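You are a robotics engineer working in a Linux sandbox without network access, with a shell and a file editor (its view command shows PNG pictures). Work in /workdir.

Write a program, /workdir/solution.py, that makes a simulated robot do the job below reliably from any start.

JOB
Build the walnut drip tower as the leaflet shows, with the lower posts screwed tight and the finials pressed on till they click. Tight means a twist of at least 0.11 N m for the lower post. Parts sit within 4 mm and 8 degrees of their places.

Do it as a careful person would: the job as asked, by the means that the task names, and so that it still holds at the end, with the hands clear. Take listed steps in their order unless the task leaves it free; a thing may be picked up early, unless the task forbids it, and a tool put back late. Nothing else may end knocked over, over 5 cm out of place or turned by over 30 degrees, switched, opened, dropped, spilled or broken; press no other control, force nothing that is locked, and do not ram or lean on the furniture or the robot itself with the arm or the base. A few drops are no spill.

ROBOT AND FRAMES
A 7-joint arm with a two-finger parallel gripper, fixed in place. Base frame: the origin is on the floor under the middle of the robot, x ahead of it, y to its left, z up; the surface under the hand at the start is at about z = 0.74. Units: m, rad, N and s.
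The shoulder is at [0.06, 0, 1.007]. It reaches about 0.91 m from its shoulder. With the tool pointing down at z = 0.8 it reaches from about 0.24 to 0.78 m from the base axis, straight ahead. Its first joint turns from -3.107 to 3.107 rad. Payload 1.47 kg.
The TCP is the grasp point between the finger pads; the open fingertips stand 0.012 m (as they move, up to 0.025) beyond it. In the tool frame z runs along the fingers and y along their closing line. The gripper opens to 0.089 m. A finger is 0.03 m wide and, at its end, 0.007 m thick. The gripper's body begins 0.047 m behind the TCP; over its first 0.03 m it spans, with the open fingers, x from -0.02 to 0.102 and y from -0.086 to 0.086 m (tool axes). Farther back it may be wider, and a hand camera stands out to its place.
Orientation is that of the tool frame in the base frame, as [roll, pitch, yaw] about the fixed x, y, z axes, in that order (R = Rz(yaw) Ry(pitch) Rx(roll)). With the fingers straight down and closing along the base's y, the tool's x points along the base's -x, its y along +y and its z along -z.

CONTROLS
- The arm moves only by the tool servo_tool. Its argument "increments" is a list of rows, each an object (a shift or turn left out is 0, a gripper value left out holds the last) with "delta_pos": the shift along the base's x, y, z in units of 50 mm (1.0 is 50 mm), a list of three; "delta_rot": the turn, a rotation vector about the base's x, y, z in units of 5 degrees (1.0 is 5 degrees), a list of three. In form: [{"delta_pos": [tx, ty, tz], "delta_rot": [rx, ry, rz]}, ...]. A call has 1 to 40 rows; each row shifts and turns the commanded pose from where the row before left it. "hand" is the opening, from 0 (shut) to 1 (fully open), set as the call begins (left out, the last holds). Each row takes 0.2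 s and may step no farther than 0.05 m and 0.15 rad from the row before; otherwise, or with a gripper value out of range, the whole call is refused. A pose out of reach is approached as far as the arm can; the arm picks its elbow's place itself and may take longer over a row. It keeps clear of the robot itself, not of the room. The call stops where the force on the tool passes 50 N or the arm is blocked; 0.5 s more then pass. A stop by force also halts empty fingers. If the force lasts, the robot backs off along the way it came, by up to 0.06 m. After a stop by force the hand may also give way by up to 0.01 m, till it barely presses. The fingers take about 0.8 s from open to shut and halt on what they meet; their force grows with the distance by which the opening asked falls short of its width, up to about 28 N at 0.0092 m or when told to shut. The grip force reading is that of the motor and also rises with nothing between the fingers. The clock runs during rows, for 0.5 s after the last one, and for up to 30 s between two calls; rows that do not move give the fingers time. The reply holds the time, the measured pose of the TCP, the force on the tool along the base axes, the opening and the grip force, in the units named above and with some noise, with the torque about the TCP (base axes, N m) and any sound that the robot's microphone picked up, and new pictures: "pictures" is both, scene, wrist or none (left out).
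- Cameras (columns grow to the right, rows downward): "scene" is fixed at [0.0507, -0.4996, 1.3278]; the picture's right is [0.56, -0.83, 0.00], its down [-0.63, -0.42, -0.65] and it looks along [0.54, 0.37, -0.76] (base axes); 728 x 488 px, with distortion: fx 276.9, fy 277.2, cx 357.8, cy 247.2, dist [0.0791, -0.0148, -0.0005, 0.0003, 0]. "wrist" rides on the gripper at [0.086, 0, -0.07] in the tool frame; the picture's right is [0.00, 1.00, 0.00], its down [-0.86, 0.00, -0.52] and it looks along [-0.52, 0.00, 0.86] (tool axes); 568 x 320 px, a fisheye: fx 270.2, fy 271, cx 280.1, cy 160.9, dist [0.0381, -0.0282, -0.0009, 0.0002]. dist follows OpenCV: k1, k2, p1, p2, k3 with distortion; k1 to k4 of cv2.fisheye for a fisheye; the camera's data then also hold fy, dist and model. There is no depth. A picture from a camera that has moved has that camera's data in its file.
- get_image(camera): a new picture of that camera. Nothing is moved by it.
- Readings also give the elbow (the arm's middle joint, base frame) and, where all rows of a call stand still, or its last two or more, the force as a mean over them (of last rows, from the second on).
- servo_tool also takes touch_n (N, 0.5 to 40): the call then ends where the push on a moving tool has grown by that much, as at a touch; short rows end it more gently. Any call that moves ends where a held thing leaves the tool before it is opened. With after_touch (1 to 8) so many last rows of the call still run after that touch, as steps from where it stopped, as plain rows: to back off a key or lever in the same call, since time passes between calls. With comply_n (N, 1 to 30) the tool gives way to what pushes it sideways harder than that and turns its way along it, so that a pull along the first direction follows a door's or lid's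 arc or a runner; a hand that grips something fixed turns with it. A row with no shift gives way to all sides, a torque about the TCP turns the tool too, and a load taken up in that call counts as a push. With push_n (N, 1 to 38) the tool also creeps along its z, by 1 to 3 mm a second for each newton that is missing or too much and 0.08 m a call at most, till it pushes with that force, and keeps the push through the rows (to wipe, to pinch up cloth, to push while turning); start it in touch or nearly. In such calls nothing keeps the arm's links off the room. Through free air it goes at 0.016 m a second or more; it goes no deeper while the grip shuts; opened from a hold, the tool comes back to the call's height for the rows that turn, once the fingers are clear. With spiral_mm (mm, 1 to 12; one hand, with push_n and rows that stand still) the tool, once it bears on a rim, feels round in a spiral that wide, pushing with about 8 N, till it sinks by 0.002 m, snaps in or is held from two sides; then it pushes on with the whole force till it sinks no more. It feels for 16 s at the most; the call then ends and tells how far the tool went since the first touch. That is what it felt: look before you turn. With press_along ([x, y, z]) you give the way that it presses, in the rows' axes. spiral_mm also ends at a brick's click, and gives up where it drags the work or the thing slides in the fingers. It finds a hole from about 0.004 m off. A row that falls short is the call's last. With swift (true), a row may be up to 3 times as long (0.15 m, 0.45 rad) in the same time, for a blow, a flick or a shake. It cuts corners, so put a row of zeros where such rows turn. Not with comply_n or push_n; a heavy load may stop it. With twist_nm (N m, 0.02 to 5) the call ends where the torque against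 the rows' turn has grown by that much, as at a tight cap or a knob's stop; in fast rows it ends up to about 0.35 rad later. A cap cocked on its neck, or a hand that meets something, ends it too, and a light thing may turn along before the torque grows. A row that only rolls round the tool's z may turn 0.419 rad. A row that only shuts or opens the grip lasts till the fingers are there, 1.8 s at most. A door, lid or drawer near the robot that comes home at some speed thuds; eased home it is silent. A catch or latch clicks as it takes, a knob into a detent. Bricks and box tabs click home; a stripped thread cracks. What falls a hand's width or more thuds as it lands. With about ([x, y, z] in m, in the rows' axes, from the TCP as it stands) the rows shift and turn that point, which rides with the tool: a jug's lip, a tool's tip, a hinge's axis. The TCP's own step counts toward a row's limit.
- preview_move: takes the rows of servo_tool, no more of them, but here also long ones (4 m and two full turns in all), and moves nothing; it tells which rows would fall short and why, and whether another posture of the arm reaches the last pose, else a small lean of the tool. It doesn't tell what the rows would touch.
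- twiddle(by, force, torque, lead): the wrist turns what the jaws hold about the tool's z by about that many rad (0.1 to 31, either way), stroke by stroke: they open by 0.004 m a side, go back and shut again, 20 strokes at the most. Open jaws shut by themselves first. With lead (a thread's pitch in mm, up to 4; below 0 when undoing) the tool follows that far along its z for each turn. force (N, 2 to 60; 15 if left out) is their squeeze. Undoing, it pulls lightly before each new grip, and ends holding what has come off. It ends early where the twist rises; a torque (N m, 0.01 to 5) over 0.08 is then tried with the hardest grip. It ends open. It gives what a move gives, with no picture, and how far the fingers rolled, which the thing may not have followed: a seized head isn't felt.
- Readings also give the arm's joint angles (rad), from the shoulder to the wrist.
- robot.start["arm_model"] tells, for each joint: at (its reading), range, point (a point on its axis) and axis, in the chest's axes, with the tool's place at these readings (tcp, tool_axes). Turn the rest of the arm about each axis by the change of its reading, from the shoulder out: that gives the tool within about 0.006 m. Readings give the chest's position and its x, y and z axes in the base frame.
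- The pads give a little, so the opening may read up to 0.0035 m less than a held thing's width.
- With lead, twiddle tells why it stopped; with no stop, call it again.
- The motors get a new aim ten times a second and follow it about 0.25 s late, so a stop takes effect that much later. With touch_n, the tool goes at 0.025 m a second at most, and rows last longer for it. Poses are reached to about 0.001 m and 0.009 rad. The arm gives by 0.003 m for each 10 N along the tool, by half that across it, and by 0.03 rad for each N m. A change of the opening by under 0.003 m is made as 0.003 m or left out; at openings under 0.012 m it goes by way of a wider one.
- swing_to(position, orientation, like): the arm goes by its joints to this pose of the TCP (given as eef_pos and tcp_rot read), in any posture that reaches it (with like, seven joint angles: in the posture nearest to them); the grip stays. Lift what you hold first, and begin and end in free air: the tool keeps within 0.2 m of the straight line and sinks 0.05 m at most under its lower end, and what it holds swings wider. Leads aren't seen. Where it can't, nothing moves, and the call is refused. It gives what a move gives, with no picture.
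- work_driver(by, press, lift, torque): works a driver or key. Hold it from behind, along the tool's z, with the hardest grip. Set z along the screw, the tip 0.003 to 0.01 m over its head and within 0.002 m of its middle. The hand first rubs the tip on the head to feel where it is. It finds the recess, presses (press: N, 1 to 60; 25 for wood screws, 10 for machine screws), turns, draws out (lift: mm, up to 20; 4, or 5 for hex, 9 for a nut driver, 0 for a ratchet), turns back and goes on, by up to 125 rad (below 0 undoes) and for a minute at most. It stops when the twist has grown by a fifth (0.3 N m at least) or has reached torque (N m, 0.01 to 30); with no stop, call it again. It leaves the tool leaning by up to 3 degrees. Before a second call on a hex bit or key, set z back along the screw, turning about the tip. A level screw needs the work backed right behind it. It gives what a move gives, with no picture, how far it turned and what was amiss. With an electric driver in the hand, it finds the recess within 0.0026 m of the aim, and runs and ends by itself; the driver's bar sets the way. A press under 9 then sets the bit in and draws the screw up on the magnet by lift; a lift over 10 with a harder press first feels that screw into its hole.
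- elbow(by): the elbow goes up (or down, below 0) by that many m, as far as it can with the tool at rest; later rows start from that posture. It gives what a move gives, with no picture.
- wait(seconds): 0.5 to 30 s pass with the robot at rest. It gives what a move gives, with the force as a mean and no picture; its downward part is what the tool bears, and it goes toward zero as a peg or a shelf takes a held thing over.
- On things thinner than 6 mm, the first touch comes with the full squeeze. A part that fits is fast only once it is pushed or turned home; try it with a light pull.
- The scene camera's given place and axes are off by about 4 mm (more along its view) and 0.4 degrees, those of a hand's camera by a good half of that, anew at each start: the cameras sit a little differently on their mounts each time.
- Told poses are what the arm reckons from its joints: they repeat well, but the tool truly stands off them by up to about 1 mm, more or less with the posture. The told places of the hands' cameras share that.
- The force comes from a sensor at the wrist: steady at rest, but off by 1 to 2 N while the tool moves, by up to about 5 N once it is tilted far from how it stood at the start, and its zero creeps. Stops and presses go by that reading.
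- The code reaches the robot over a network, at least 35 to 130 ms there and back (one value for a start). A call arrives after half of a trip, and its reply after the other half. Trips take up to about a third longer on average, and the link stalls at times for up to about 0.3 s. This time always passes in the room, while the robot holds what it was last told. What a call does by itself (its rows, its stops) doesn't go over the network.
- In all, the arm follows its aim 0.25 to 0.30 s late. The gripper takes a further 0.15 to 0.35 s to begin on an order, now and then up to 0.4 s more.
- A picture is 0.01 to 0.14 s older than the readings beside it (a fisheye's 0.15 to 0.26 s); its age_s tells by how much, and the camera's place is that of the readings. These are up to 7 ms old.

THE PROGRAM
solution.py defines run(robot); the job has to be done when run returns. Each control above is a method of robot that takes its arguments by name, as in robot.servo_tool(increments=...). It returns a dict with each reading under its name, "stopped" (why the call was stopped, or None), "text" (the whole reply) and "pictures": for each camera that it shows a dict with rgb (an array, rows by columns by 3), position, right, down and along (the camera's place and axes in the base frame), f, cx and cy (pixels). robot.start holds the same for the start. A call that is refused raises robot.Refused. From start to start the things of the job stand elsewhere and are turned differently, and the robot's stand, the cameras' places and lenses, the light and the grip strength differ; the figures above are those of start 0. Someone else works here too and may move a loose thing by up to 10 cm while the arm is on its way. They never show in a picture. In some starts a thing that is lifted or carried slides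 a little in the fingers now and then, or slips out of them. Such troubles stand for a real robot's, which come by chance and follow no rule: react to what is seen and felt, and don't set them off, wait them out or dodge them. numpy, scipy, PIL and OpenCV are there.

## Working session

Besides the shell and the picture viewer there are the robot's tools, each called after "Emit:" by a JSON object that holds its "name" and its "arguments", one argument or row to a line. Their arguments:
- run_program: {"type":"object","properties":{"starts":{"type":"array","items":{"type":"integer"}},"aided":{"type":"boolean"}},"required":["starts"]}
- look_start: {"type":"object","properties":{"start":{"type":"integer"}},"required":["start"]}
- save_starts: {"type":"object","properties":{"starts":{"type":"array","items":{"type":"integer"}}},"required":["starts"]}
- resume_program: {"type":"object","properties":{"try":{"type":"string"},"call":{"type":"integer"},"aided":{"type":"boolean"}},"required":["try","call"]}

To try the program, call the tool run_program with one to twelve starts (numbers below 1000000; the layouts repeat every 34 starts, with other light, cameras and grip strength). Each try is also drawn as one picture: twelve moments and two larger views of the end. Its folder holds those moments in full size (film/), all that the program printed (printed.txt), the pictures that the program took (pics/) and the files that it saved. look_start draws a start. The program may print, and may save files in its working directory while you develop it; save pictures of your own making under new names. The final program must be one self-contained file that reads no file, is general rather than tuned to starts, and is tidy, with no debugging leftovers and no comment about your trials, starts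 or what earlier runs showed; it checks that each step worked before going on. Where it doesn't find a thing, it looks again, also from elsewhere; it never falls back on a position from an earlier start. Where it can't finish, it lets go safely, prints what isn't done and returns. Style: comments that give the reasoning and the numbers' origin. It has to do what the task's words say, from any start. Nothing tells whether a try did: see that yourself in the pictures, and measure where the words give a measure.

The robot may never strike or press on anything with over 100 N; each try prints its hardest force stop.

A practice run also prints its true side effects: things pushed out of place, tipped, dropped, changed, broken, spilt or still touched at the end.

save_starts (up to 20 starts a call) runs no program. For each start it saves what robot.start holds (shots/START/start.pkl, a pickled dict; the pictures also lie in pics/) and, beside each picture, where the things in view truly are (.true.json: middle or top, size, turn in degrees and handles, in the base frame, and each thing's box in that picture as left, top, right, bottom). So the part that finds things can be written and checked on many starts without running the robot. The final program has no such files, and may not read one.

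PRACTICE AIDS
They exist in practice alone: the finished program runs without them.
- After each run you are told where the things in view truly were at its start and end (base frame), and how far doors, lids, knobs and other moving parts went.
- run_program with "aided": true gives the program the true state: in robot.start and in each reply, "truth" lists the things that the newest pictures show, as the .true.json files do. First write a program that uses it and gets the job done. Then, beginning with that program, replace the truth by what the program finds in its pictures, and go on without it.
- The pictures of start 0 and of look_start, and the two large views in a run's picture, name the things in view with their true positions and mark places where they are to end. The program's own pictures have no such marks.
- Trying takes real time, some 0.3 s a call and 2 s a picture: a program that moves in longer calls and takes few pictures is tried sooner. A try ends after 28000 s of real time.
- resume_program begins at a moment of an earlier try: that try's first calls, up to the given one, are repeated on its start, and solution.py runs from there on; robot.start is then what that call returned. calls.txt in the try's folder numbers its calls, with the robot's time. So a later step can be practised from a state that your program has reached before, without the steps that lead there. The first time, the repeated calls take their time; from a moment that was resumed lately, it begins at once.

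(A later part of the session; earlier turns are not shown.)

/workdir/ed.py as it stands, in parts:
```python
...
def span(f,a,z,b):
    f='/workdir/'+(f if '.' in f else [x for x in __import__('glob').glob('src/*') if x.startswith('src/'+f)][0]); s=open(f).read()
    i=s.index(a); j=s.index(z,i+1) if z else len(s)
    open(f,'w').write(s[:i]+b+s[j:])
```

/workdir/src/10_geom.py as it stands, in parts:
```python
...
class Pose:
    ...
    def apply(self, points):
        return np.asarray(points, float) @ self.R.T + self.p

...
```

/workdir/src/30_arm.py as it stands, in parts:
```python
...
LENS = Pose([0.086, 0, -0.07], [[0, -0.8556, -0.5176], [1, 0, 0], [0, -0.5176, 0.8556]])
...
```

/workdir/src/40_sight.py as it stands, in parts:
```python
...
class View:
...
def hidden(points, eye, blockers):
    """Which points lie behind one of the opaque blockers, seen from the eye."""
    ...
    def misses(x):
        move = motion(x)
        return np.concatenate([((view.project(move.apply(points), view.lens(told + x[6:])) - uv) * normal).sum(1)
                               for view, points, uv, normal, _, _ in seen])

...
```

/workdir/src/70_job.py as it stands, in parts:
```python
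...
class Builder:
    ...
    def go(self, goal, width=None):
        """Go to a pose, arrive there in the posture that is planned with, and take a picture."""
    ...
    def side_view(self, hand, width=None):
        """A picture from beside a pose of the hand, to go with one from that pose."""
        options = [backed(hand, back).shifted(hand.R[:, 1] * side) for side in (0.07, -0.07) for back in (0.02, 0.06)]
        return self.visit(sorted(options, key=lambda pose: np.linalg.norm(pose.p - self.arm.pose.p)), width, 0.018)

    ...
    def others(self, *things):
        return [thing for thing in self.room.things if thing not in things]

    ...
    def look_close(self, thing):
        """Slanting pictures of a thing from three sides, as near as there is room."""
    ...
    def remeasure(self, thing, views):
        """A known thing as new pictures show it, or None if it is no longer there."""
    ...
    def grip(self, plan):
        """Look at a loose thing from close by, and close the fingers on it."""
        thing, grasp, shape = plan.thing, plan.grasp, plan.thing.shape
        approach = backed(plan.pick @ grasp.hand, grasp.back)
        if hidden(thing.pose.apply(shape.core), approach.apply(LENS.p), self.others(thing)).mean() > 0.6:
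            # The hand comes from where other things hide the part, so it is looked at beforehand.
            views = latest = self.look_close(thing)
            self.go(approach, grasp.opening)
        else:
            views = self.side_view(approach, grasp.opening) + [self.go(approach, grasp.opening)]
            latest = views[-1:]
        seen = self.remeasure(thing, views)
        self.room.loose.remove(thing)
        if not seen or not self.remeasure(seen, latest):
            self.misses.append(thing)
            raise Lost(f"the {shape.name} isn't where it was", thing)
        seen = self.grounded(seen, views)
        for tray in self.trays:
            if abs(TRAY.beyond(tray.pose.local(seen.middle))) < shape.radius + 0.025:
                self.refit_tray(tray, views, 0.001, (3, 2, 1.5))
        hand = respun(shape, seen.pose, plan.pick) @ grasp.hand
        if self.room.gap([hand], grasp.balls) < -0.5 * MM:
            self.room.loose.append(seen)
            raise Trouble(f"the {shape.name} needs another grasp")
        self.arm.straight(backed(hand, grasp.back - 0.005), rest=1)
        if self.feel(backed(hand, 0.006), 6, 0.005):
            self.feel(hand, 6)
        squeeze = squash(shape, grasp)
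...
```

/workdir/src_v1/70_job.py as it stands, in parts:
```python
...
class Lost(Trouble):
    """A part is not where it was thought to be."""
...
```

```bash
cd /workdir; sed -n 450,630p src/70_job.py
```

```text
        hand = respun(shape, seen.pose, plan.pick) @ grasp.hand
        if self.room.gap([hand], grasp.balls) < -0.5 * MM:
            self.room.loose.append(seen)
            raise Trouble(f"the {shape.name} needs another grasp")
        self.arm.straight(backed(hand, grasp.back - 0.005), rest=1)
        if self.feel(backed(hand, 0.006), 6, 0.005):
            self.feel(hand, 6)
        squeeze = squash(shape, grasp)
        if np.linalg.norm(self.arm.pose.p - hand.p) < 3 * MM:
            self.arm.grip(grasp.width - squeeze if squeeze else 0.0)
        self.grasp = grasp
        # The pads give by up to 3 mm; a wider reading means that they hold something else as well.
        if not -3 * MM < self.arm.width + squeeze - grasp.width < 1.5 * MM + squeeze:
            self.misses.append(seen)
            self.let_go()
            raise Lost(f"the fingers have missed the {shape.name}", seen)
        # The pads centre and straighten the part along their closing line.
        self.held = Thing(shape, grasp.hand.inverse().shifted((hand.p - self.arm.pose.p) @ hand.R * [1, 0, 1]))
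        self.grasp = grasp._replace(hand=self.held.pose.inverse(), width=grasp.width - squeeze)

    def take(self, plan):
        """Grip a part, lift it clear, and see how it sits."""
        self.grip(plan)
        self.check_hold(self.rise(self.lift_for(plan.thing)))

    def rise(self, height):
        """Go straight up, and take a picture there."""
        if not self.move(line(self.arm.aim, self.arm.aim.raised(height), 0.012), rest=3, look=True):
            raise Trouble("the arm was stopped as it rose")
        return self.view()

    def carried(self):
        return Thing(self.held.shape, self.arm.pose @ self.held.pose)

    def check_hold(self, view):
        """Measure how the part sits in the fingers, unless they squash it out of shape. True if it has slid."""
        if squash(self.held.shape, self.grasp):
            return False
        pose, slid = measure_hold(view, Thing(self.held.shape, self.grasp.hand.inverse()))
        self.held = Thing(self.held.shape, pose)
        if slid:
            self.grasp = self.grasp._replace(hand=pose.inverse())
        return slid

    def let_go(self):
        """Open the fingers and draw the hand back, with a picture from there."""
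        self.held = None
        self.arm.grip(self.grasp.opening)
        self.arm.straight(backed(self.arm.aim, self.grasp.back), 0.015, rest=3, look=True)
        return self.view()

    # ---- setting a part down

    def carry(self, places, hover, grasp):
        """Carry the held part to just over the place that suits the hand best; returns the picture from there."""
        for _ in range(3):
            best = best_hold(self.room, places, self.grasp, hover, []) or best_hold(self.room, places, grasp, hover, [])
            if not best:
                break
            view = self.go(best[1].raised(hover) @ self.held.pose.inverse())
            # After a small slide, lining up will do.
            self.check_hold(view)
            if angle_between(self.carried().pose.axis, best[1].axis) < 4 * DEG:
                return best[1], view
        raise Trouble(f"the {self.held.shape.name} sits too askew in the fingers")

    def insert(self, seat, entry, slack, push, tries):
        """Lower the held part onto its seat; where it lands on the rim, try again a little to each side.

        It is seated once it stands less than slack too high. Returns whether it is.
        """
        over = respun(self.held.shape, seat, self.carried().pose).raised(entry + 2.5 * MM) @ self.held.pose.inverse()
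        # The readings of these short steps steady the aim.
        if not all(self.feel(over.raised(height), step=0.005) for height in (0.006, 0.004, 0.002, 0)):
            return False
        # The tightest holes leave 0.6 mm of play a side, so the tries lie about 0.9 mm apart.
        around = [heading(a + r) * r * MM for r in (0.9, 1.8, 2.7) for a in np.arange(0, 6.2, 1.05 / r ** 0.5)]
        for aside in around[:tries]:
            self.feel(self.arm.aim.raised(-entry - 4.5 * MM), push)
            if self.carried().pose.p[2] < seat.p[2] + slack:
                return True
            self.move(line(self.arm.aim, self.arm.aim.raised(max(over.p[2] - self.arm.aim.p[2], 0)), 0.004), rest=1)
            if not self.feel(over.shifted(aside)):
                break
        return False

    def set_in(self, locate, entry, slack, push, hover, view):
        """Insert the held part where locate finds its seat in a picture; if it won't go, look again and try longer."""
        for tries in (1, 7, 24):
            seat = locate(view, tries > 1)
            if self.insert(seat, entry, slack, push, tries):
                return
            view = self.rise(max(seat.p[2] + hover - self.carried().pose.p[2], 0.012))
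            self.check_hold(view)
        raise Trouble(f"the {self.held.shape.name} doesn't go into its place")

    def clearance(self, spots, ignore):
        """How far spots are from the nearest thing, and from the nearest thing or rim of a tray."""
        low = spots * [1, 1, 0] + UP * (TABLE + 0.015)
        room = np.min([other.distance(low) for other in self.others(ignore, *self.trays)], 0)
        return room, np.min([abs(TRAY.beyond(tray.pose.local(low))) for tray in self.trays] + [room], 0)

    def free_spots(self, ignore=None):
        """A few places well within reach that have the most room round them; a tray's rim stops what rolls."""
        grid = product(*(np.arange(0.06 - half, half - 0.06, 0.015) for half in self.room.table.shape.half[:2]), [0])
        spots = np.array([[*point[:2], self.floor(point)] for point in self.room.table.pose.apply(list(grid))])
        room, rims = self.clearance(spots, ignore)
        merit = (np.minimum(room, 0.1) - 2 * np.maximum(0.06 - rims, 0) + 0.02 * (spots[:, 2] > TABLE)
                 - 0.2 * abs(np.linalg.norm((spots - SHOULDER)[:, :2], axis=1) - 0.5)
                 - 0.04 * np.linalg.norm(spots - (ignore or self.carried()).middle, axis=1))
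        chosen = []
        for spot in spots[np.argsort(-merit)]:
            if len(chosen) < 3 and all(np.linalg.norm(spot - old) > 0.08 for old in chosen):
                chosen.append(spot)
        return chosen

    def rests(self, shape, ignore=None):
        """Sets of poses in which a part may be left on a free spot, the most useful first."""
        def clear(thing):
            skin = thing.pose.apply(shape.skin) + UP * 0.003
            return all(other.distance(skin).min() > 0.002 for other in self.others(ignore))

        spots = self.free_spots(ignore)
        for tilt in RELEASE_TILTS[shape]:
            yaws = np.arange(0, 6.2, 30 * DEG) if tilt % 180 or not shape.round else [0]
            things = filter(clear, (resting(shape, tilt * DEG, yaw, spot) for spot in spots for yaw in yaws))
            places = [pose for thing in things for pose in spins(shape, thing.pose, rolls=[0])]
            if places:
                yield places

    def set_down(self, places):
        """Leave the held part at one of some free places, and see how it has settled."""
        shape = self.held.shape
        place, _ = self.carry(places, 0.025, self.grasp)
        self.feel(self.arm.aim.raised(-0.035), 4)
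        seen = self.remeasure(Thing(shape, place), [self.let_go()])
        if place.tilt > 8 * DEG or not seen:
            self.rise(0.04)
            raise Lost(f"the {shape.name} was laid down to be taken anew", Thing(shape, place))
        self.room.loose.append(seen)

    def put_aside(self, thing):
        """Move a part to a free spot, if it can be reached."""
        for places in self.rests(thing.shape, thing):
            plan = self.plan(thing, places, 0.025)
            if plan:
                self.take(plan)
                self.set_down(places)
                return True
        return False

    def nudge(self, thing):
        """With the shut fingertips, push a part that is hemmed in 3 cm toward open room. True if that can be done."""
        def room_after(shift):
            return self.clearance(skin + shift, thing)[1].min()

        skin, balls = thing.pose.apply(thing.shape.skin), padded_balls(0)
        ways = [way for way in map(heading, np.arange(0, 6.2, 15 * DEG))
                if min(room_after(way * k * 0.01) for k in (1, 2, 3)) > min(room_after(0), 0.005) - 2 * MM]
        # A little chance in the choice keeps a push that has failed from being tried over and over.
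        away = (thing.middle - SHOULDER) * [1, 1, 0]
        ways.sort(key=lambda way: CHANCE.uniform(0, 0.01) - room_after(way * 0.03) - room_after(way * 0.12) / 2
                  + way @ unit(away) * max(np.linalg.norm(away) - 0.68, 0))
        heights = [skin[:, 2].min() + 0.003, min(skin[:, 2].min() + 0.013, thing.middle[2]), skin[:, 2].max() - 0.003]
        for way, aside, height, lean, spin in product(ways, (0, 0.008, -0.008, 0.016, -0.016), heights,
                                                      (0, 0.3, 0.6, 0.85), (90, -90, 0, 180)):
            tip = np.r_[thing.middle[:2], height + 0.015 * np.sin(lean)] + cross(way, UP) * aside
            hand = backed(hand_pose(tip, bearing(way) + spin * DEG, lean), tip_depth(0))
            while (thing.distance(hand.apply(balls[:, :3])) - balls[:, 3]).min() < 2 * MM:
                hand = hand.shifted(-way * 2 * MM)
            end = hand.shifted(way * 0.032)
            stroke = line(hand, end, 0.004) + line(end, backed(end, 0.06), 0.01)
            if (self.room.gap([hand], balls) > MM > self.room.gap([hand.shifted(way * 0.006)], balls)
                    and self.room.gap(line(backed(hand, 0.06), hand, 0.004), balls) > MM
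                    and self.room.gap(stroke, balls, [thing]) > MM):
                self.go(backed(hand, 0.06), 0.0)
                if self.feel(hand):
                    self.feel(end)
                self.arm.straight(backed(self.arm.aim, 0.06), 0.015)
                return True
        return False
```

```bash
cd /workdir; cat src/40_sight.py
```

```text
# ---------------------------------------------------------------- pictures

class Camera:
    """What all hand pictures of a run share: the mount's error and the colour balance."""

    def __init__(self):
        self.fix = np.zeros(6)
        self.gain = np.ones(3, np.float32)


class View:
    """A picture of the hand camera."""
    ZOOM = 2            # the edge field has this many cells to a pixel

    def __init__(self, camera, picture, hand, width):
        self.camera, self.picture, self.hand, self.width = camera, picture, hand, width
        self.told = Pose(picture["position"], np.column_stack([picture[k] for k in ("right", "down", "along")]))
        self.rgb = picture["rgb"]
        # The square root evens out the grain and gives dark parts their due.
        self.tone = 16 * np.sqrt(self.rgb + np.float32(8))
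        self.clear, self.purpose, self.fields = self.clear_pixels(), None, None
        self.grain = np.median(abs(self.tensor())[self.clear > 0])

    def lens(self, fix=None):
        fix = self.camera.fix if fix is None else fix
        return self.told @ Pose(fix[:3], turn(fix[3:]))

    def project(self, points, lens=None):
        x, y, z = np.moveaxis((lens or self.lens()).local(points), -1, 0)
        picture, r = self.picture, np.hypot(x, y) + 1e-12
        t = np.minimum(np.arctan2(r, z), 1.4)
        scale = t * np.polyval([*picture["dist"][::-1], 1], t * t) / r
        return np.stack([picture["cx"] + picture["f"] * scale * x, picture["cy"] + picture["fy"] * scale * y], -1)

    def clear_pixels(self):
        """The pixels that show the room: inside the image circle and not on a finger."""
        rows, columns = self.rgb.shape[:2]
        clear = np.zeros((rows, columns), np.uint8)
        cv2.circle(clear, (int(self.picture["cx"]), int(self.picture["cy"])), int(1.04 * self.picture["f"]), 1, -1)
        for block in finger_blocks(self.width):
            outline = cv2.convexHull(self.project(self.hand.apply(block)).astype(np.int32))
            cv2.fillConvexPoly(clear, outline, 0)
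        return cv2.erode(clear, np.ones((5, 5), np.uint8), borderValue=0)

    def at(self, image, uv, how=cv2.INTER_LINEAR):
        uv = uv.astype(np.float32)
        if uv.ndim == 2:
            return cv2.remap(image, uv[None], None, how)[0]
        return cv2.remap(image, uv, None, how)

    def shows(self, uv):
        return self.at(self.clear, uv, cv2.INTER_NEAREST) > 0

    def colours(self, uv):
        return self.at(self.rgb, uv) * self.camera.gain

    def tensor(self):
        """The squared gradient as a complex number, so with twice its direction."""
        smooth = cv2.GaussianBlur(self.tone, None, 0.6)
        return ((cv2.Scharr(smooth, -1, 1, 0) + 1j * cv2.Scharr(smooth, -1, 0, 1)) ** 2).mean(-1) / 32 ** 2

    def field(self, tint, blur):
        """For finding a part of this colour: the edges, blurred by some pixels, and where the colour shows.

        An edge's strength saturates, so that weak ones count too; glass makes
        none but weak ones. The doubled direction makes light-to-dark and
        dark-to-light alike, and lets grain and cloth average out.
        """
        if (tint, blur) != self.purpose:
            edges = self.tensor()
            square = abs(edges)
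            edges *= self.clear / (square + 3 * self.grain)
            if tint == "glass":
                edges *= faintness(np.sqrt(ndimage.maximum_filter(square, 3)))
            edges = ndimage.gaussian_filter(np.dstack([edges.real, edges.imag]) * 127, (blur, blur, 0))
            edges = cv2.resize(edges, None, fx=self.ZOOM, fy=self.ZOOM)
            mask = self.clear * tinted(self.rgb * self.camera.gain, tint)
            self.purpose = tint, blur
            self.fields = np.rint(edges).astype(np.int8), np.kron(mask, np.ones((self.ZOOM,) * 2, np.uint8))
        return self.fields


def faintness(slope):
    """1 for an edge that glass could make, falling to 0 for stronger ones."""
    return 1 / (1 + (slope / 13) ** 4)


def finger_blocks(width):
    """The fingers and their links as convex sets of corners in the tool frame, for masking pictures."""
    tip, pad = tip_depth(width), width / 2
    sections = [(0.015, pad, pad + 0.007, tip), (0.015, pad, pad + 0.013, tip - 0.03),
                (0.016, pad, pad + 0.024, tip - 0.04), (0.018, 0, 0.055, -0.065), (0.03, 0, 0.06, -0.09)]
    return [np.array([(x, side * y, z) for half, inner, outer, z in pair for x in (-half, 0, half)
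                      for y in np.linspace(inner, outer, 3)])
            for side in (-1, 1) for pair in zip(sections, sections[1:])]


# Colours, with the table balanced to TABLE_GREEN, as bounds on
# brightness, log(red / green) and log(green / blue).
TABLE_GREEN = np.float32([100, 125, 100])
TINTS = {"table": [(45, -0.32, 0.14), (200, -0.16, 0.32)],
         "tray": [(30, -0.26, -0.12), (190, -0.08, 0.09)],
         "wood": [(20, 0.10, 0.18), (170, 0.42, 0.72)],
         "white": [(125, -0.14, 0.0), (500, 0.06, 0.28)],
         "dark": [(0, -0.30, -0.10), (92, 0.08, 0.30)],
         "sheen": [(60, -0.09, 0.06), (150, 0.02, 0.15)],
         "holder": [(0, -0.45, -0.35), (125, -0.05, 0.12)],
         "glass": [(60, -0.22, 0.06), (500, 0.0, 0.20)],
         "stone": [(60, -0.10, 0.08), (500, 0.08, 0.34)],
         "glint": [(215, -0.25, 0.10), (500, 0.30, 1.00)],
         "any": [(0, -9, -9), (999, 9, 9)],
         "copper": [(30, 0.08, 0.22), (500, 1.20, 1.20)],
         "brass": [(25, -0.10, 0.42), (500, 0.30, 3.00)]}


def tinted(colours, tint):
    """Which colours have the tint, or one of several that it names."""
    logs = np.log(colours + 1)
    marks = np.stack([colours.mean(-1), logs[..., 0] - logs[..., 1], logs[..., 1] - logs[..., 2]], -1)
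    return np.any([((marks >= TINTS[name][0]) & (marks <= TINTS[name][1])).all(-1) for name in tint.split()], 0)


def tint_of(thing):
    """Standing glass takes any colour from behind it; lying, it shows as a pale veil."""
    return "any" if thing.shape.colour == "glass" and thing.pose.tilt < 0.3 else thing.shape.colour


def hidden(points, eye, blockers):
    """Which points lie behind one of the opaque blockers, seen from the eye."""
    rays, behind = unit(eye - points), np.zeros(len(points), bool)
    for thing in blockers:
        if thing.shape.colour in ("glass", None):
            continue
        bound, offset = thing.shape.bound, thing.middle - points
        along = (offset * rays).sum(1)
        near = np.flatnonzero((along > -bound) & ((offset ** 2).sum(1) - along ** 2 < bound ** 2) & ~behind)
        if len(near):
            steps = np.maximum(along[near] - bound, 1.5 * MM)[:, None] + np.arange(0, 2 * bound, 2.5 * MM)
            inside = thing.distance(points[near, None] + steps[..., None] * rays[near, None])
            behind[near] = inside.min(1) < -0.6 * MM
    return behind


def outline(things, view, others=()):
    """The points of the things' edges that a picture should show, and their tangents."""
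    eye, edges = view.lens().p, []
    for thing in things:
        points, tangents = thing.shape.contour(thing.pose.local(eye))
        if tint_of(thing) == "glass":
            # Of a lying glass, only the edges on the near side and on the near end show.
            facing = unit(thing.pose.local(eye) - points) * (points - thing.shape.middle)
            near = (facing[:, :2].sum(1) > -0.15 * np.hypot(*points.T[:2])) | (facing[:, 2] > 0)
            points, tangents = points[near], tangents[near]
        edges.append((thing.pose.apply(points), tangents @ thing.pose.R.T))
    points, tangents = joined(edges)
    keep = view.shows(view.project(points))
    keep[keep] = ~hidden(points[keep], eye, [*things, *others])
    return points[keep], tangents[keep]


def find_edges(view, points, tangents, reach, glass):
    """The picture's edges within reach (pixels) across an outline: places, normals, weights, offsets."""
    uv = view.project(points)
    along = unit(view.project(points + 1e-4 * tangents) - uv)
    normal = along[:, ::-1] * [1, -1]
    steps = np.arange(-reach - 2, reach + 2.01, 0.25)
    across = uv[:, None] + steps[:, None] * normal[:, None]
    strips = [view.at(view.tone, across + side * along[:, None], cv2.INTER_CUBIC) for side in (-1, 0, 1)]
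    slope = np.linalg.norm(ndimage.gaussian_filter1d(sum(strips) / 3, 2.2, axis=1, order=1), axis=2) * 4
    askew = np.linalg.norm(ndimage.gaussian_filter1d(strips[2] - strips[0], 2.2, axis=1), axis=2) / 2
    peak = (slope >= np.roll(slope, 1, 1)) & (slope > np.roll(slope, -1, 1)) & (abs(steps) <= reach)
    strength = peak * view.shows(across) * slope ** 2 / (slope ** 2 + 4 * askew ** 2 + 4 * view.grain)
    if glass:
        strength *= 0.3 + 0.7 * faintness(slope)
    best = np.clip((strength * np.exp(-(steps / reach) ** 2)).argmax(1), 1, len(steps) - 2)
    rows = np.arange(len(uv))
    a, b, c = (slope[rows, best + k] for k in (-1, 0, 1))
    offset = steps[best] + 0.25 * np.clip(0.5 * (a - c) / np.minimum(a - 2 * b + c, -1e-6), -1, 1)
    return uv + offset[:, None] * normal, normal, strength[rows, best], offset


def fit(things, views, spread, others=(), reaches=(4, 3, 2, 1.5, 1.2), mount=None, pivot=None):
    """Move the things as one so that their outlines meet the pictures' edges.

    spread holds how far they may be off: three shifts and three turns in the frame
    of pivot, or else about the first one's middle. With mount, a like spread for
    the camera, its error is found as well. Returns the moved things, and the
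    share of their outlines that then lies on edges.
    """
    camera, pivot = views[0].camera, pivot or Pose(things[0].middle)
    glass = tint_of(things[0]) == "glass"
    sigma = np.r_[spread, np.zeros(6) if mount is None else mount]
    free, x, told = np.flatnonzero(sigma), np.zeros(12), camera.fix

    def motion(x):
        return pivot @ Pose(x[:3], turn(x[3:6])) @ pivot.inverse()

    def sightings(reach):
        moved = [Thing(thing.shape, motion(x) @ thing.pose) for thing in things]
        seen = []
        for view in views:
            points, tangents = outline(moved, view, others)
            if len(points):
                seen.append((view, motion(x).local(points), *find_edges(view, points, tangents, reach, glass)))
        return moved, seen

    def misses(x):
        move = motion(x)
        return np.concatenate([((view.project(move.apply(points), view.lens(told + x[6:])) - uv) * normal).sum(1)
                               for view, points, uv, normal, _, _ in seen])

    for reach in reaches:
        _, seen = sightings(reach)
        if not seen:
            return things, 0.0
        strength = np.concatenate([s[4] for s in seen])
        miss = misses(x)
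        slopes = np.column_stack([(misses(x + np.eye(12)[k] * sigma[k] * 0.01) - miss) / 0.01 for k in free])
        step = np.zeros(len(free))
        for _ in range(4):
            # Neighbouring points err alike, so each counts as if it were a whole pixel unsure.
            weight = strength / (1 + ((miss + slopes @ step) / (0.35 * reach)) ** 2)
            step = -np.linalg.solve(slopes.T @ (weight[:, None] * slopes) + np.eye(len(free)),
                                    slopes.T @ (weight * miss) + x[free] / sigma[free])
        x[free] += step * sigma[free]
        camera.fix = told + x[6:]
    moved, seen = sightings(1.2)
    hits = [strength * np.exp(-offset ** 2) for *_, strength, offset in seen]
    return moved, sum(h.sum() for h in hits) / (sum(map(len, hits)) + 10)


def best_views(views, point, count):
    """The pictures that show a point largest and most squarely."""
    def merit(view):
        around = point + 0.025 * np.array([(0, 0, 0), (1, 0, 0), (-1, 0, 0), (0, 1, 0), (0, -1, 0)])
        line_of_sight = view.told.p - point
        return view.shows(view.project(around)).mean() * line_of_sight[2] / (line_of_sight @ line_of_sight)
    merits = np.array([merit(view) for view in views])
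    return [views[k] for k in np.argsort(-merits)[:count] if merits[k] > max(0.3 * merits.max(), 0)]


def match(thing, views, offsets, blur=0):
    """How well a thing's outline and colour fit the pictures, for each of some small offsets."""
    def look_up(image, points):
        uv = view.project(points + MM * np.eye(4, 3, -1)[:, None])
        moved = uv[0] + np.tensordot(offsets / MM, uv[1:] - uv[0], 1)
        cells = ((moved + 0.5) * view.ZOOM).astype(np.int32)
        rows = image.reshape(image.shape[0] * image.shape[1], -1)
        return rows.take(cells[..., 1] * image.shape[1] + cells[..., 0], 0, mode="clip").reshape(len(offsets), -1)

    edge_sum, colour_sum, count = np.zeros(len(offsets)), 0, 10
    for view in views:
        points, tangents = outline([thing], view)
        if len(points):
            edges, mask = view.field(tint_of(thing), blur)
            facing = -(unit(view.project(points + 1e-4 * tangents) - view.project(points)) @ [1, -1j]) ** 2
            edge_sum += look_up(edges, points) @ np.c_[facing.real, -facing.imag].astype(np.float32).ravel() / 127
            colour_sum += look_up(mask, thing.pose.apply(thing.shape.core[:50])).mean(1) * len(points)
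            count += len(points)
    return edge_sum / count * (0.3 + 0.7 * (colour_sum / count) ** 2)
```

```bash
cd /workdir; cat > /tmp/e.py <<'EOF'
from ed import *
span('70', "        if hidden(thing.pose.apply(shape.core), approach.apply(LENS.p)", "            self.misses.append(thing)\n            raise Lost(f\"the {shape.name} isn't where it was\"", '''        views = self.side_view(approach, grasp.opening) + [self.go(approach, grasp.opening)]
        seen = self.remeasure(thing, views)
        shown = seen and self.remeasure(seen, views[-1:])
        if not shown and hidden(thing.pose.apply(shape.core), views[-1].told.p, self.others(thing)).mean() > 0.1:
            # From where the hand has to come, other things hide the part.
            views = self.look_close(thing)
            shown = seen = self.remeasure(thing, views)
            self.go(approach, grasp.opening)
        self.room.loose.remove(thing)
        if not shown:
''')
EOF
cat ed.py; cp src/70_job.py /tmp/70_before.py; python3 /tmp/e.py; sed -n 428,452p src/70_job.py; cat dev_hooks.py | head -120
```

```text
def sub(f,a,b,n=1):
    f='/workdir/'+(f if '.' in f else [x for x in __import__('glob').glob('src/*') if x.startswith('src/'+f)][0]); s=open(f).read()
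    assert s.count(a)>=1,('missing',f,a[:60]); assert n==0 or s.count(a)==n,('many',f,a[:60],s.count(a))
    open(f,'w').write(s.replace(a,b))
def span(f,a,z,b):
    f='/workdir/'+(f if '.' in f else [x for x in __import__('glob').glob('src/*') if x.startswith('src/'+f)][0]); s=open(f).read()
    i=s.index(a); j=s.index(z,i+1) if z else len(s)
    open(f,'w').write(s[:i]+b+s[j:])
        return None

    def grip(self, plan):
        """Look at a loose thing from close by, and close the fingers on it."""
        thing, grasp, shape = plan.thing, plan.grasp, plan.thing.shape
        approach = backed(plan.pick @ grasp.hand, grasp.back)
        views = self.side_view(approach, grasp.opening) + [self.go(approach, grasp.opening)]
        seen = self.remeasure(thing, views)
        shown = seen and self.remeasure(seen, views[-1:])
        if not shown and hidden(thing.pose.apply(shape.core), views[-1].told.p, self.others(thing)).mean() > 0.1:
            # From where the hand has to come, other things hide the part.
            views = self.look_close(thing)
            shown = seen = self.remeasure(thing, views)
            self.go(approach, grasp.opening)
        self.room.loose.remove(thing)
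        if not shown:
            self.misses.append(thing)
            raise Lost(f"the {shape.name} isn't where it was", thing)
        seen = self.grounded(seen, views)
        for tray in self.trays:
            if abs(TRAY.beyond(tray.pose.local(seen.middle))) < shape.radius + 0.025:
                self.refit_tray(tray, views, 0.001, (3, 2, 1.5))
        hand = respun(shape, seen.pose, plan.pick) @ grasp.hand
        if self.room.gap([hand], grasp.balls) < -0.5 * MM:
            self.room.loose.append(seen)


# ======== development hooks (not part of the final program)
import pickle, time, sys, os, json, traceback
np.set_printoptions(precision=1, suppress=True, linewidth=200)
_HL = [HOLDERS[k] for k in (BREW_GLASS, VALVE, WATER_GLASS)]
_SH = {s.name: s for s in sum(LISTING, [BASE, TRAY, COLLAR, RIBS])}
def _pack(t):
    if t is None: return None
    sh = t.shape
    key = sh.name if sh.name in _SH else (('holder', _HL.index(sh)) if sh in _HL else (type(sh).__name__, sh.name, tuple(sh.half * 2000)))
    return key, t.pose.p.copy(), t.pose.R.copy(), getattr(t, 'rating', None)
def _unpack(k):
    if k is None: return None
    key, p, R, rating = k
    sh = _SH[key] if isinstance(key, str) else _HL[key[1]] if key[0] == 'holder' else {'Tray': Tray, 'Board': Board}[key[0]](key[1], key[2], [], None)
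    if type(sh) is Tray and sh is not TRAY:
        R = R @ turn(UP * np.pi / 2 * (sh.half[0] > sh.half[1])); sh = TRAY
    t = Thing(sh, Pose(p, R), rating or 0)
    return t
def _state(b):
    return dict(fix=b.camera.fix.copy(), gain=b.camera.gain, fixtures=[_pack(t) for t in b.room.fixtures], loose=[_pack(t) for t in b.room.loose],
                tower=[_pack(t) for t in b.room.tower], held=_pack(b.held), table=_pack(b.room.table))
def _restore(b, s):
    b.camera.fix, b.camera.gain = s['fix'], s['gain']
    b.room.fixtures, b.room.loose, b.room.tower = ([_unpack(k) for k in s[n]] for n in ('fixtures', 'loose', 'tower'))
    b.held = _unpack(s['held']); b.lost = [_unpack(k) for k in s.get('lost', [])]
    b.trays = [t for t in b.room.fixtures if isinstance(t.shape, Tray)]
    b.holders = [t for t in b.room.fixtures if t.shape in _HL]; b.misses = []
    b.room.table = _unpack(s.get('table'))
    b.room.bins = [t for t in b.room.fixtures if t.shape.name == 'bin']
LOG, TR = [], []
def dbg(*a):
    TR.append(f"[{_R.n} {_R.t:.0f}] " + ' '.join(str(x) for x in a))
class _Rob:
    def __init__(s, r): s.r, s.n, s.t, s.start, s.Refused = r, 0, 0, r.start, r.Refused
    def __getattr__(s, k):
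        def f(**kw):
            out = getattr(s.r, k)(**kw); s.n += 1; s.t = out.get('time', s.t)
            txt = out['text']
            extra = [l.split(';')[0].replace('the force on the tool changed by as much as was asked', 'touch') for l in txt.split('\n') if not l.startswith(('hardest', 'stops so', 'time', 'eef', 'tcp', 'joint', 'elbow:', 'chest', 'ft_t', 'grip', 'pict', 'truth', 'wrist_f', 'mean f', 'strokes', 'wrist', 'scene'))]
            if 'elbow' in out and 'eef_pos' in out:
                _p = Pose(out['eef_pos'], Rotation.from_euler('xyz', out['tcp_rot']).as_matrix()); _e = np.linalg.norm(out['elbow'] - postures([_p]).links[0, 4])
                if k == 'elbow': dbg('    elbow', round(s.e * 1000), '->', round(_e * 1000), 'q', np.round(out['joint angles'][:3], 2).tolist())
                s.e = _e
            if k == 'swing_to': dbg('    SWING q', np.round(out['joint angles'][:3], 2).tolist(), out['stopped'])
            if k == 'elbow': pass
            elif extra and 'eef_pos' in out: dbg('   ', k, round(out['eef_pos'][2] * 1000, 1), np.array(out['wrist_force']), ' / '.join(extra)[:200])
            return out
        return f
def _wrap(name, before=None, after=None):
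    old = getattr(Builder, name)
    def new(self, *a, **k):
        ctx = before(self, *a, **k) if before else None
        out = old(self, *a, **k)
        if after: after(self, out, ctx, *a, **k)
        return out
    setattr(Builder, name, new)
def _view(b, v, c):
    f = sys._getframe(2); names = []
    while f and len(names) < 4:
        if f.f_code.co_name not in ('new', 'go', '<listcomp>', 'rise', 'carry', 'build', 'run', '_run'): names.append(f.f_code.co_name)
        f = f.f_back
    LOG.append(dict(n=_R.n, tag='<'.join(names), pic={k: x for k, x in v.picture.items() if k != 'rgb'}, jpg=cv2.imencode('.png', v.picture['rgb'])[1],
                    p=v.hand.p, R=v.hand.R, w=v.width, truth=b.arm.reply.get('truth'), state=_state(b)))
_wrap('view', after=_view)
def _mount(b, step):
    dbg('==== step', len(b.room.tower), step.shape.name, 'cpu', round(time.process_time()), 'q3', b.arm.reply['joint angles'][2])
    pickle.dump(_state(b), open(f'state_{_R.n}.pkl', 'wb')); _flush()
    return len(b.room.tower)
def _truth(b, t):
    """error of a believed thing against the truth (mm), if aided"""
    key = {'lower post': 'lower post', 'upper post': 'upper post', 'carafe': 'drip carafe', 'lid': 'tower lid'}.get(t.shape.name, t.shape.name)
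    c = [u for u in b.arm.reply.get('truth') or [] if key in u['name']]
    if not c: return ''
    u = min(c, key=lambda u: np.linalg.norm(u['centre'] - t.middle)); e = (t.middle - u['centre']) * 1000
    return f"err {e} truetilt {u['tilt']}" if np.linalg.norm(e) < 40 else ''
def _mounted(b, o, c, step, *a):
    t = b.room.tower[-1]; rel = b.room.tower[0].pose.local(t.middle) * 1000 - [step.side * 72, 0, step.seat + t.shape.height * 500]
    dbg('placed', step.shape.name, rel, 'tilt', round(t.pose.tilt / DEG, 1), _truth(b, t))
_wrap('mount', _mount)
_wrap('inspect', after=_mounted)
def _desc(b, t): return f"{t.middle * 1000} tilt {t.pose.tilt / DEG:.0f} r {t.rating:.2f} {_truth(b, t) or 'NOT TRUE'}"
_wrap('hunt', lambda b, l: dbg('hunt', l.shape.name, l.middle * 1000, 'cpu', round(time.process_time())), lambda b, o, c, l: dbg('  FOUND', _desc(b, o), 'cpu', round(time.process_time())))
_wrap('look_close', lambda b, t: (pickle.dump((_pack(t), _state(b), len(LOG)), open(f'close_{_R.n}.pkl', 'wb')), _flush()), lambda b, o, c, t: dbg('  close', len(o), t.shape.name, _desc(b, t)))
_wrap('track_down', after=lambda b, o, c, *a: dbg('  tracked', o.shape.name, _desc(b, o)))
_wrap('check_dish', lambda b: dbg('  check dish', b.arm.heard))
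_wrap('untangle', lambda b, w: dbg('  UNTANGLE', b.arm.pose.p * 1000, np.round(b.arm.reply['joint angles'][:3], 2).tolist()))
_wrap('put_in_holder', after=lambda b, o, c, t: o and dbg('  in holder', t.shape.name))
_wrap('nudge', after=lambda b, o, c, t: dbg('  nudge', t.shape.name, o))
_wrap('set_down', lambda b, p: dbg('  set down at tilt', round(p[0].tilt / DEG)))
_wrap('grip', lambda b, plan: dbg('plan', plan.thing.shape.name, 'pick', np.array(hand_angles(plan.pick @ plan.grasp.hand)) / DEG, 'cost', round(plan.grasp.cost, 2), round(plan.cost, 2), 'at', plan.thing.middle * 1000, 'tilt', round(plan.thing.pose.tilt / DEG)))
_wrap('remeasure', after=lambda b, o, c, t, v: dbg('  remeasure', t.shape.name, len(v), o and f'{(o.middle - t.middle) * 1000} tilt {o.pose.tilt / DEG:.1f} r {o.rating:.2f} z {o.pose.p[2] * 1000:.1f}'))
_wrap('grounded', after=lambda b, o, c, t, v: dbg('  grounded', (o.middle - t.middle) * 1000, _truth(b, o)))
_wrap('check_hold', lambda b, *a: b.grasp.hand.inverse(), lambda b, o, c, *a: dbg('  SLID' if o else '  hold', (b.held.pose.p - c.p) * 1000, turn_between(c.R, b.held.pose.R) / DEG, 'w', b.arm.width, _truth(b, b.carried())))
_wrap('refit_tower', lambda b, v: b.room.tower[0], lambda b, o, c, v: dbg('  refit', (b.room.tower[0].pose.p - c.pose.p) * 1000, round(wrap(b.room.tower[0].pose.yaw - c.pose.yaw) / DEG, 2), 'support', o and round(o, 2), _truth(b, b.room.tower[0])))
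_wrap('insert', after=lambda b, o, c, seat, *a: dbg('  inserted' if o else '  NOT IN', (b.carried().pose.p - seat.p) * 1000, np.array(b.arm.reply["wrist_force"]), np.array(hand_angles(b.arm.pose)) / DEG))
def _stock(b, o, c):
    dbg('fix', b.camera.fix * 1000, 'trays', len(b.trays), 'holders', [((t.middle * 1000).round().astype(int).tolist(), round(float(t.rating), 2)) for t in b.room.fixtures if t.shape in _HL], 'clutter', [(t.shape.half[:2] * 2000).round().tolist() for t in b.room.fixtures if t.shape.name == 'bin'])
    dbg(' | '.join(f"{t.shape.name[:9]} {t.rating:.2f}" + (f" tilt {t.pose.tilt / DEG:.0f}" if t.pose.tilt > .06 else '') for t in b.room.loose))
_wrap('take_stock', after=_stock)
_g = Arm.grip
def _grip(a, w):
    _g(a, w); dbg('    grip', round(w * 1000, 1), '->', round(a.width * 1000, 1), a.reply['grip_force'], np.array(a.reply["wrist_force"]))
Arm.grip = _grip
def _flush(): open('trace.txt', 'w').write('\n'.join(TR) + '\n')
_move = Builder.move
ARMED = []
def _dropmove(b, poses, **o):
    if ARMED and b.held and sys._getframe(3).f_code.co_name == 'carry':
        ARMED.pop(); k = _RNG.integers(1, max(len(poses) - 1, 2))
        b.arm.follow(poses[:k]); part = b.carried()
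        b.arm.follow(poses[k:k + 3], width=b.arm.width + 0.007); b.arm.read(b.robot.wait(seconds=0.6)); b.arm.grip(0.0)
        dbg('  FORCED DROP', part.shape.name, 'row', k, 'of', len(poses), 'foot', part.pose.p * 1000)
        b.held = Thing(part.shape, b.arm.pose.inverse() @ part.pose.shifted((b.arm.pose.p - (part.pose @ b.grasp.hand).p) * .5))
        return _move(b, [], rest=1)
    return _move(b, poses, **o)
Builder.move = _dropmove
def _drops(b):
    base = b.room.tower[0]; OUT = []
```

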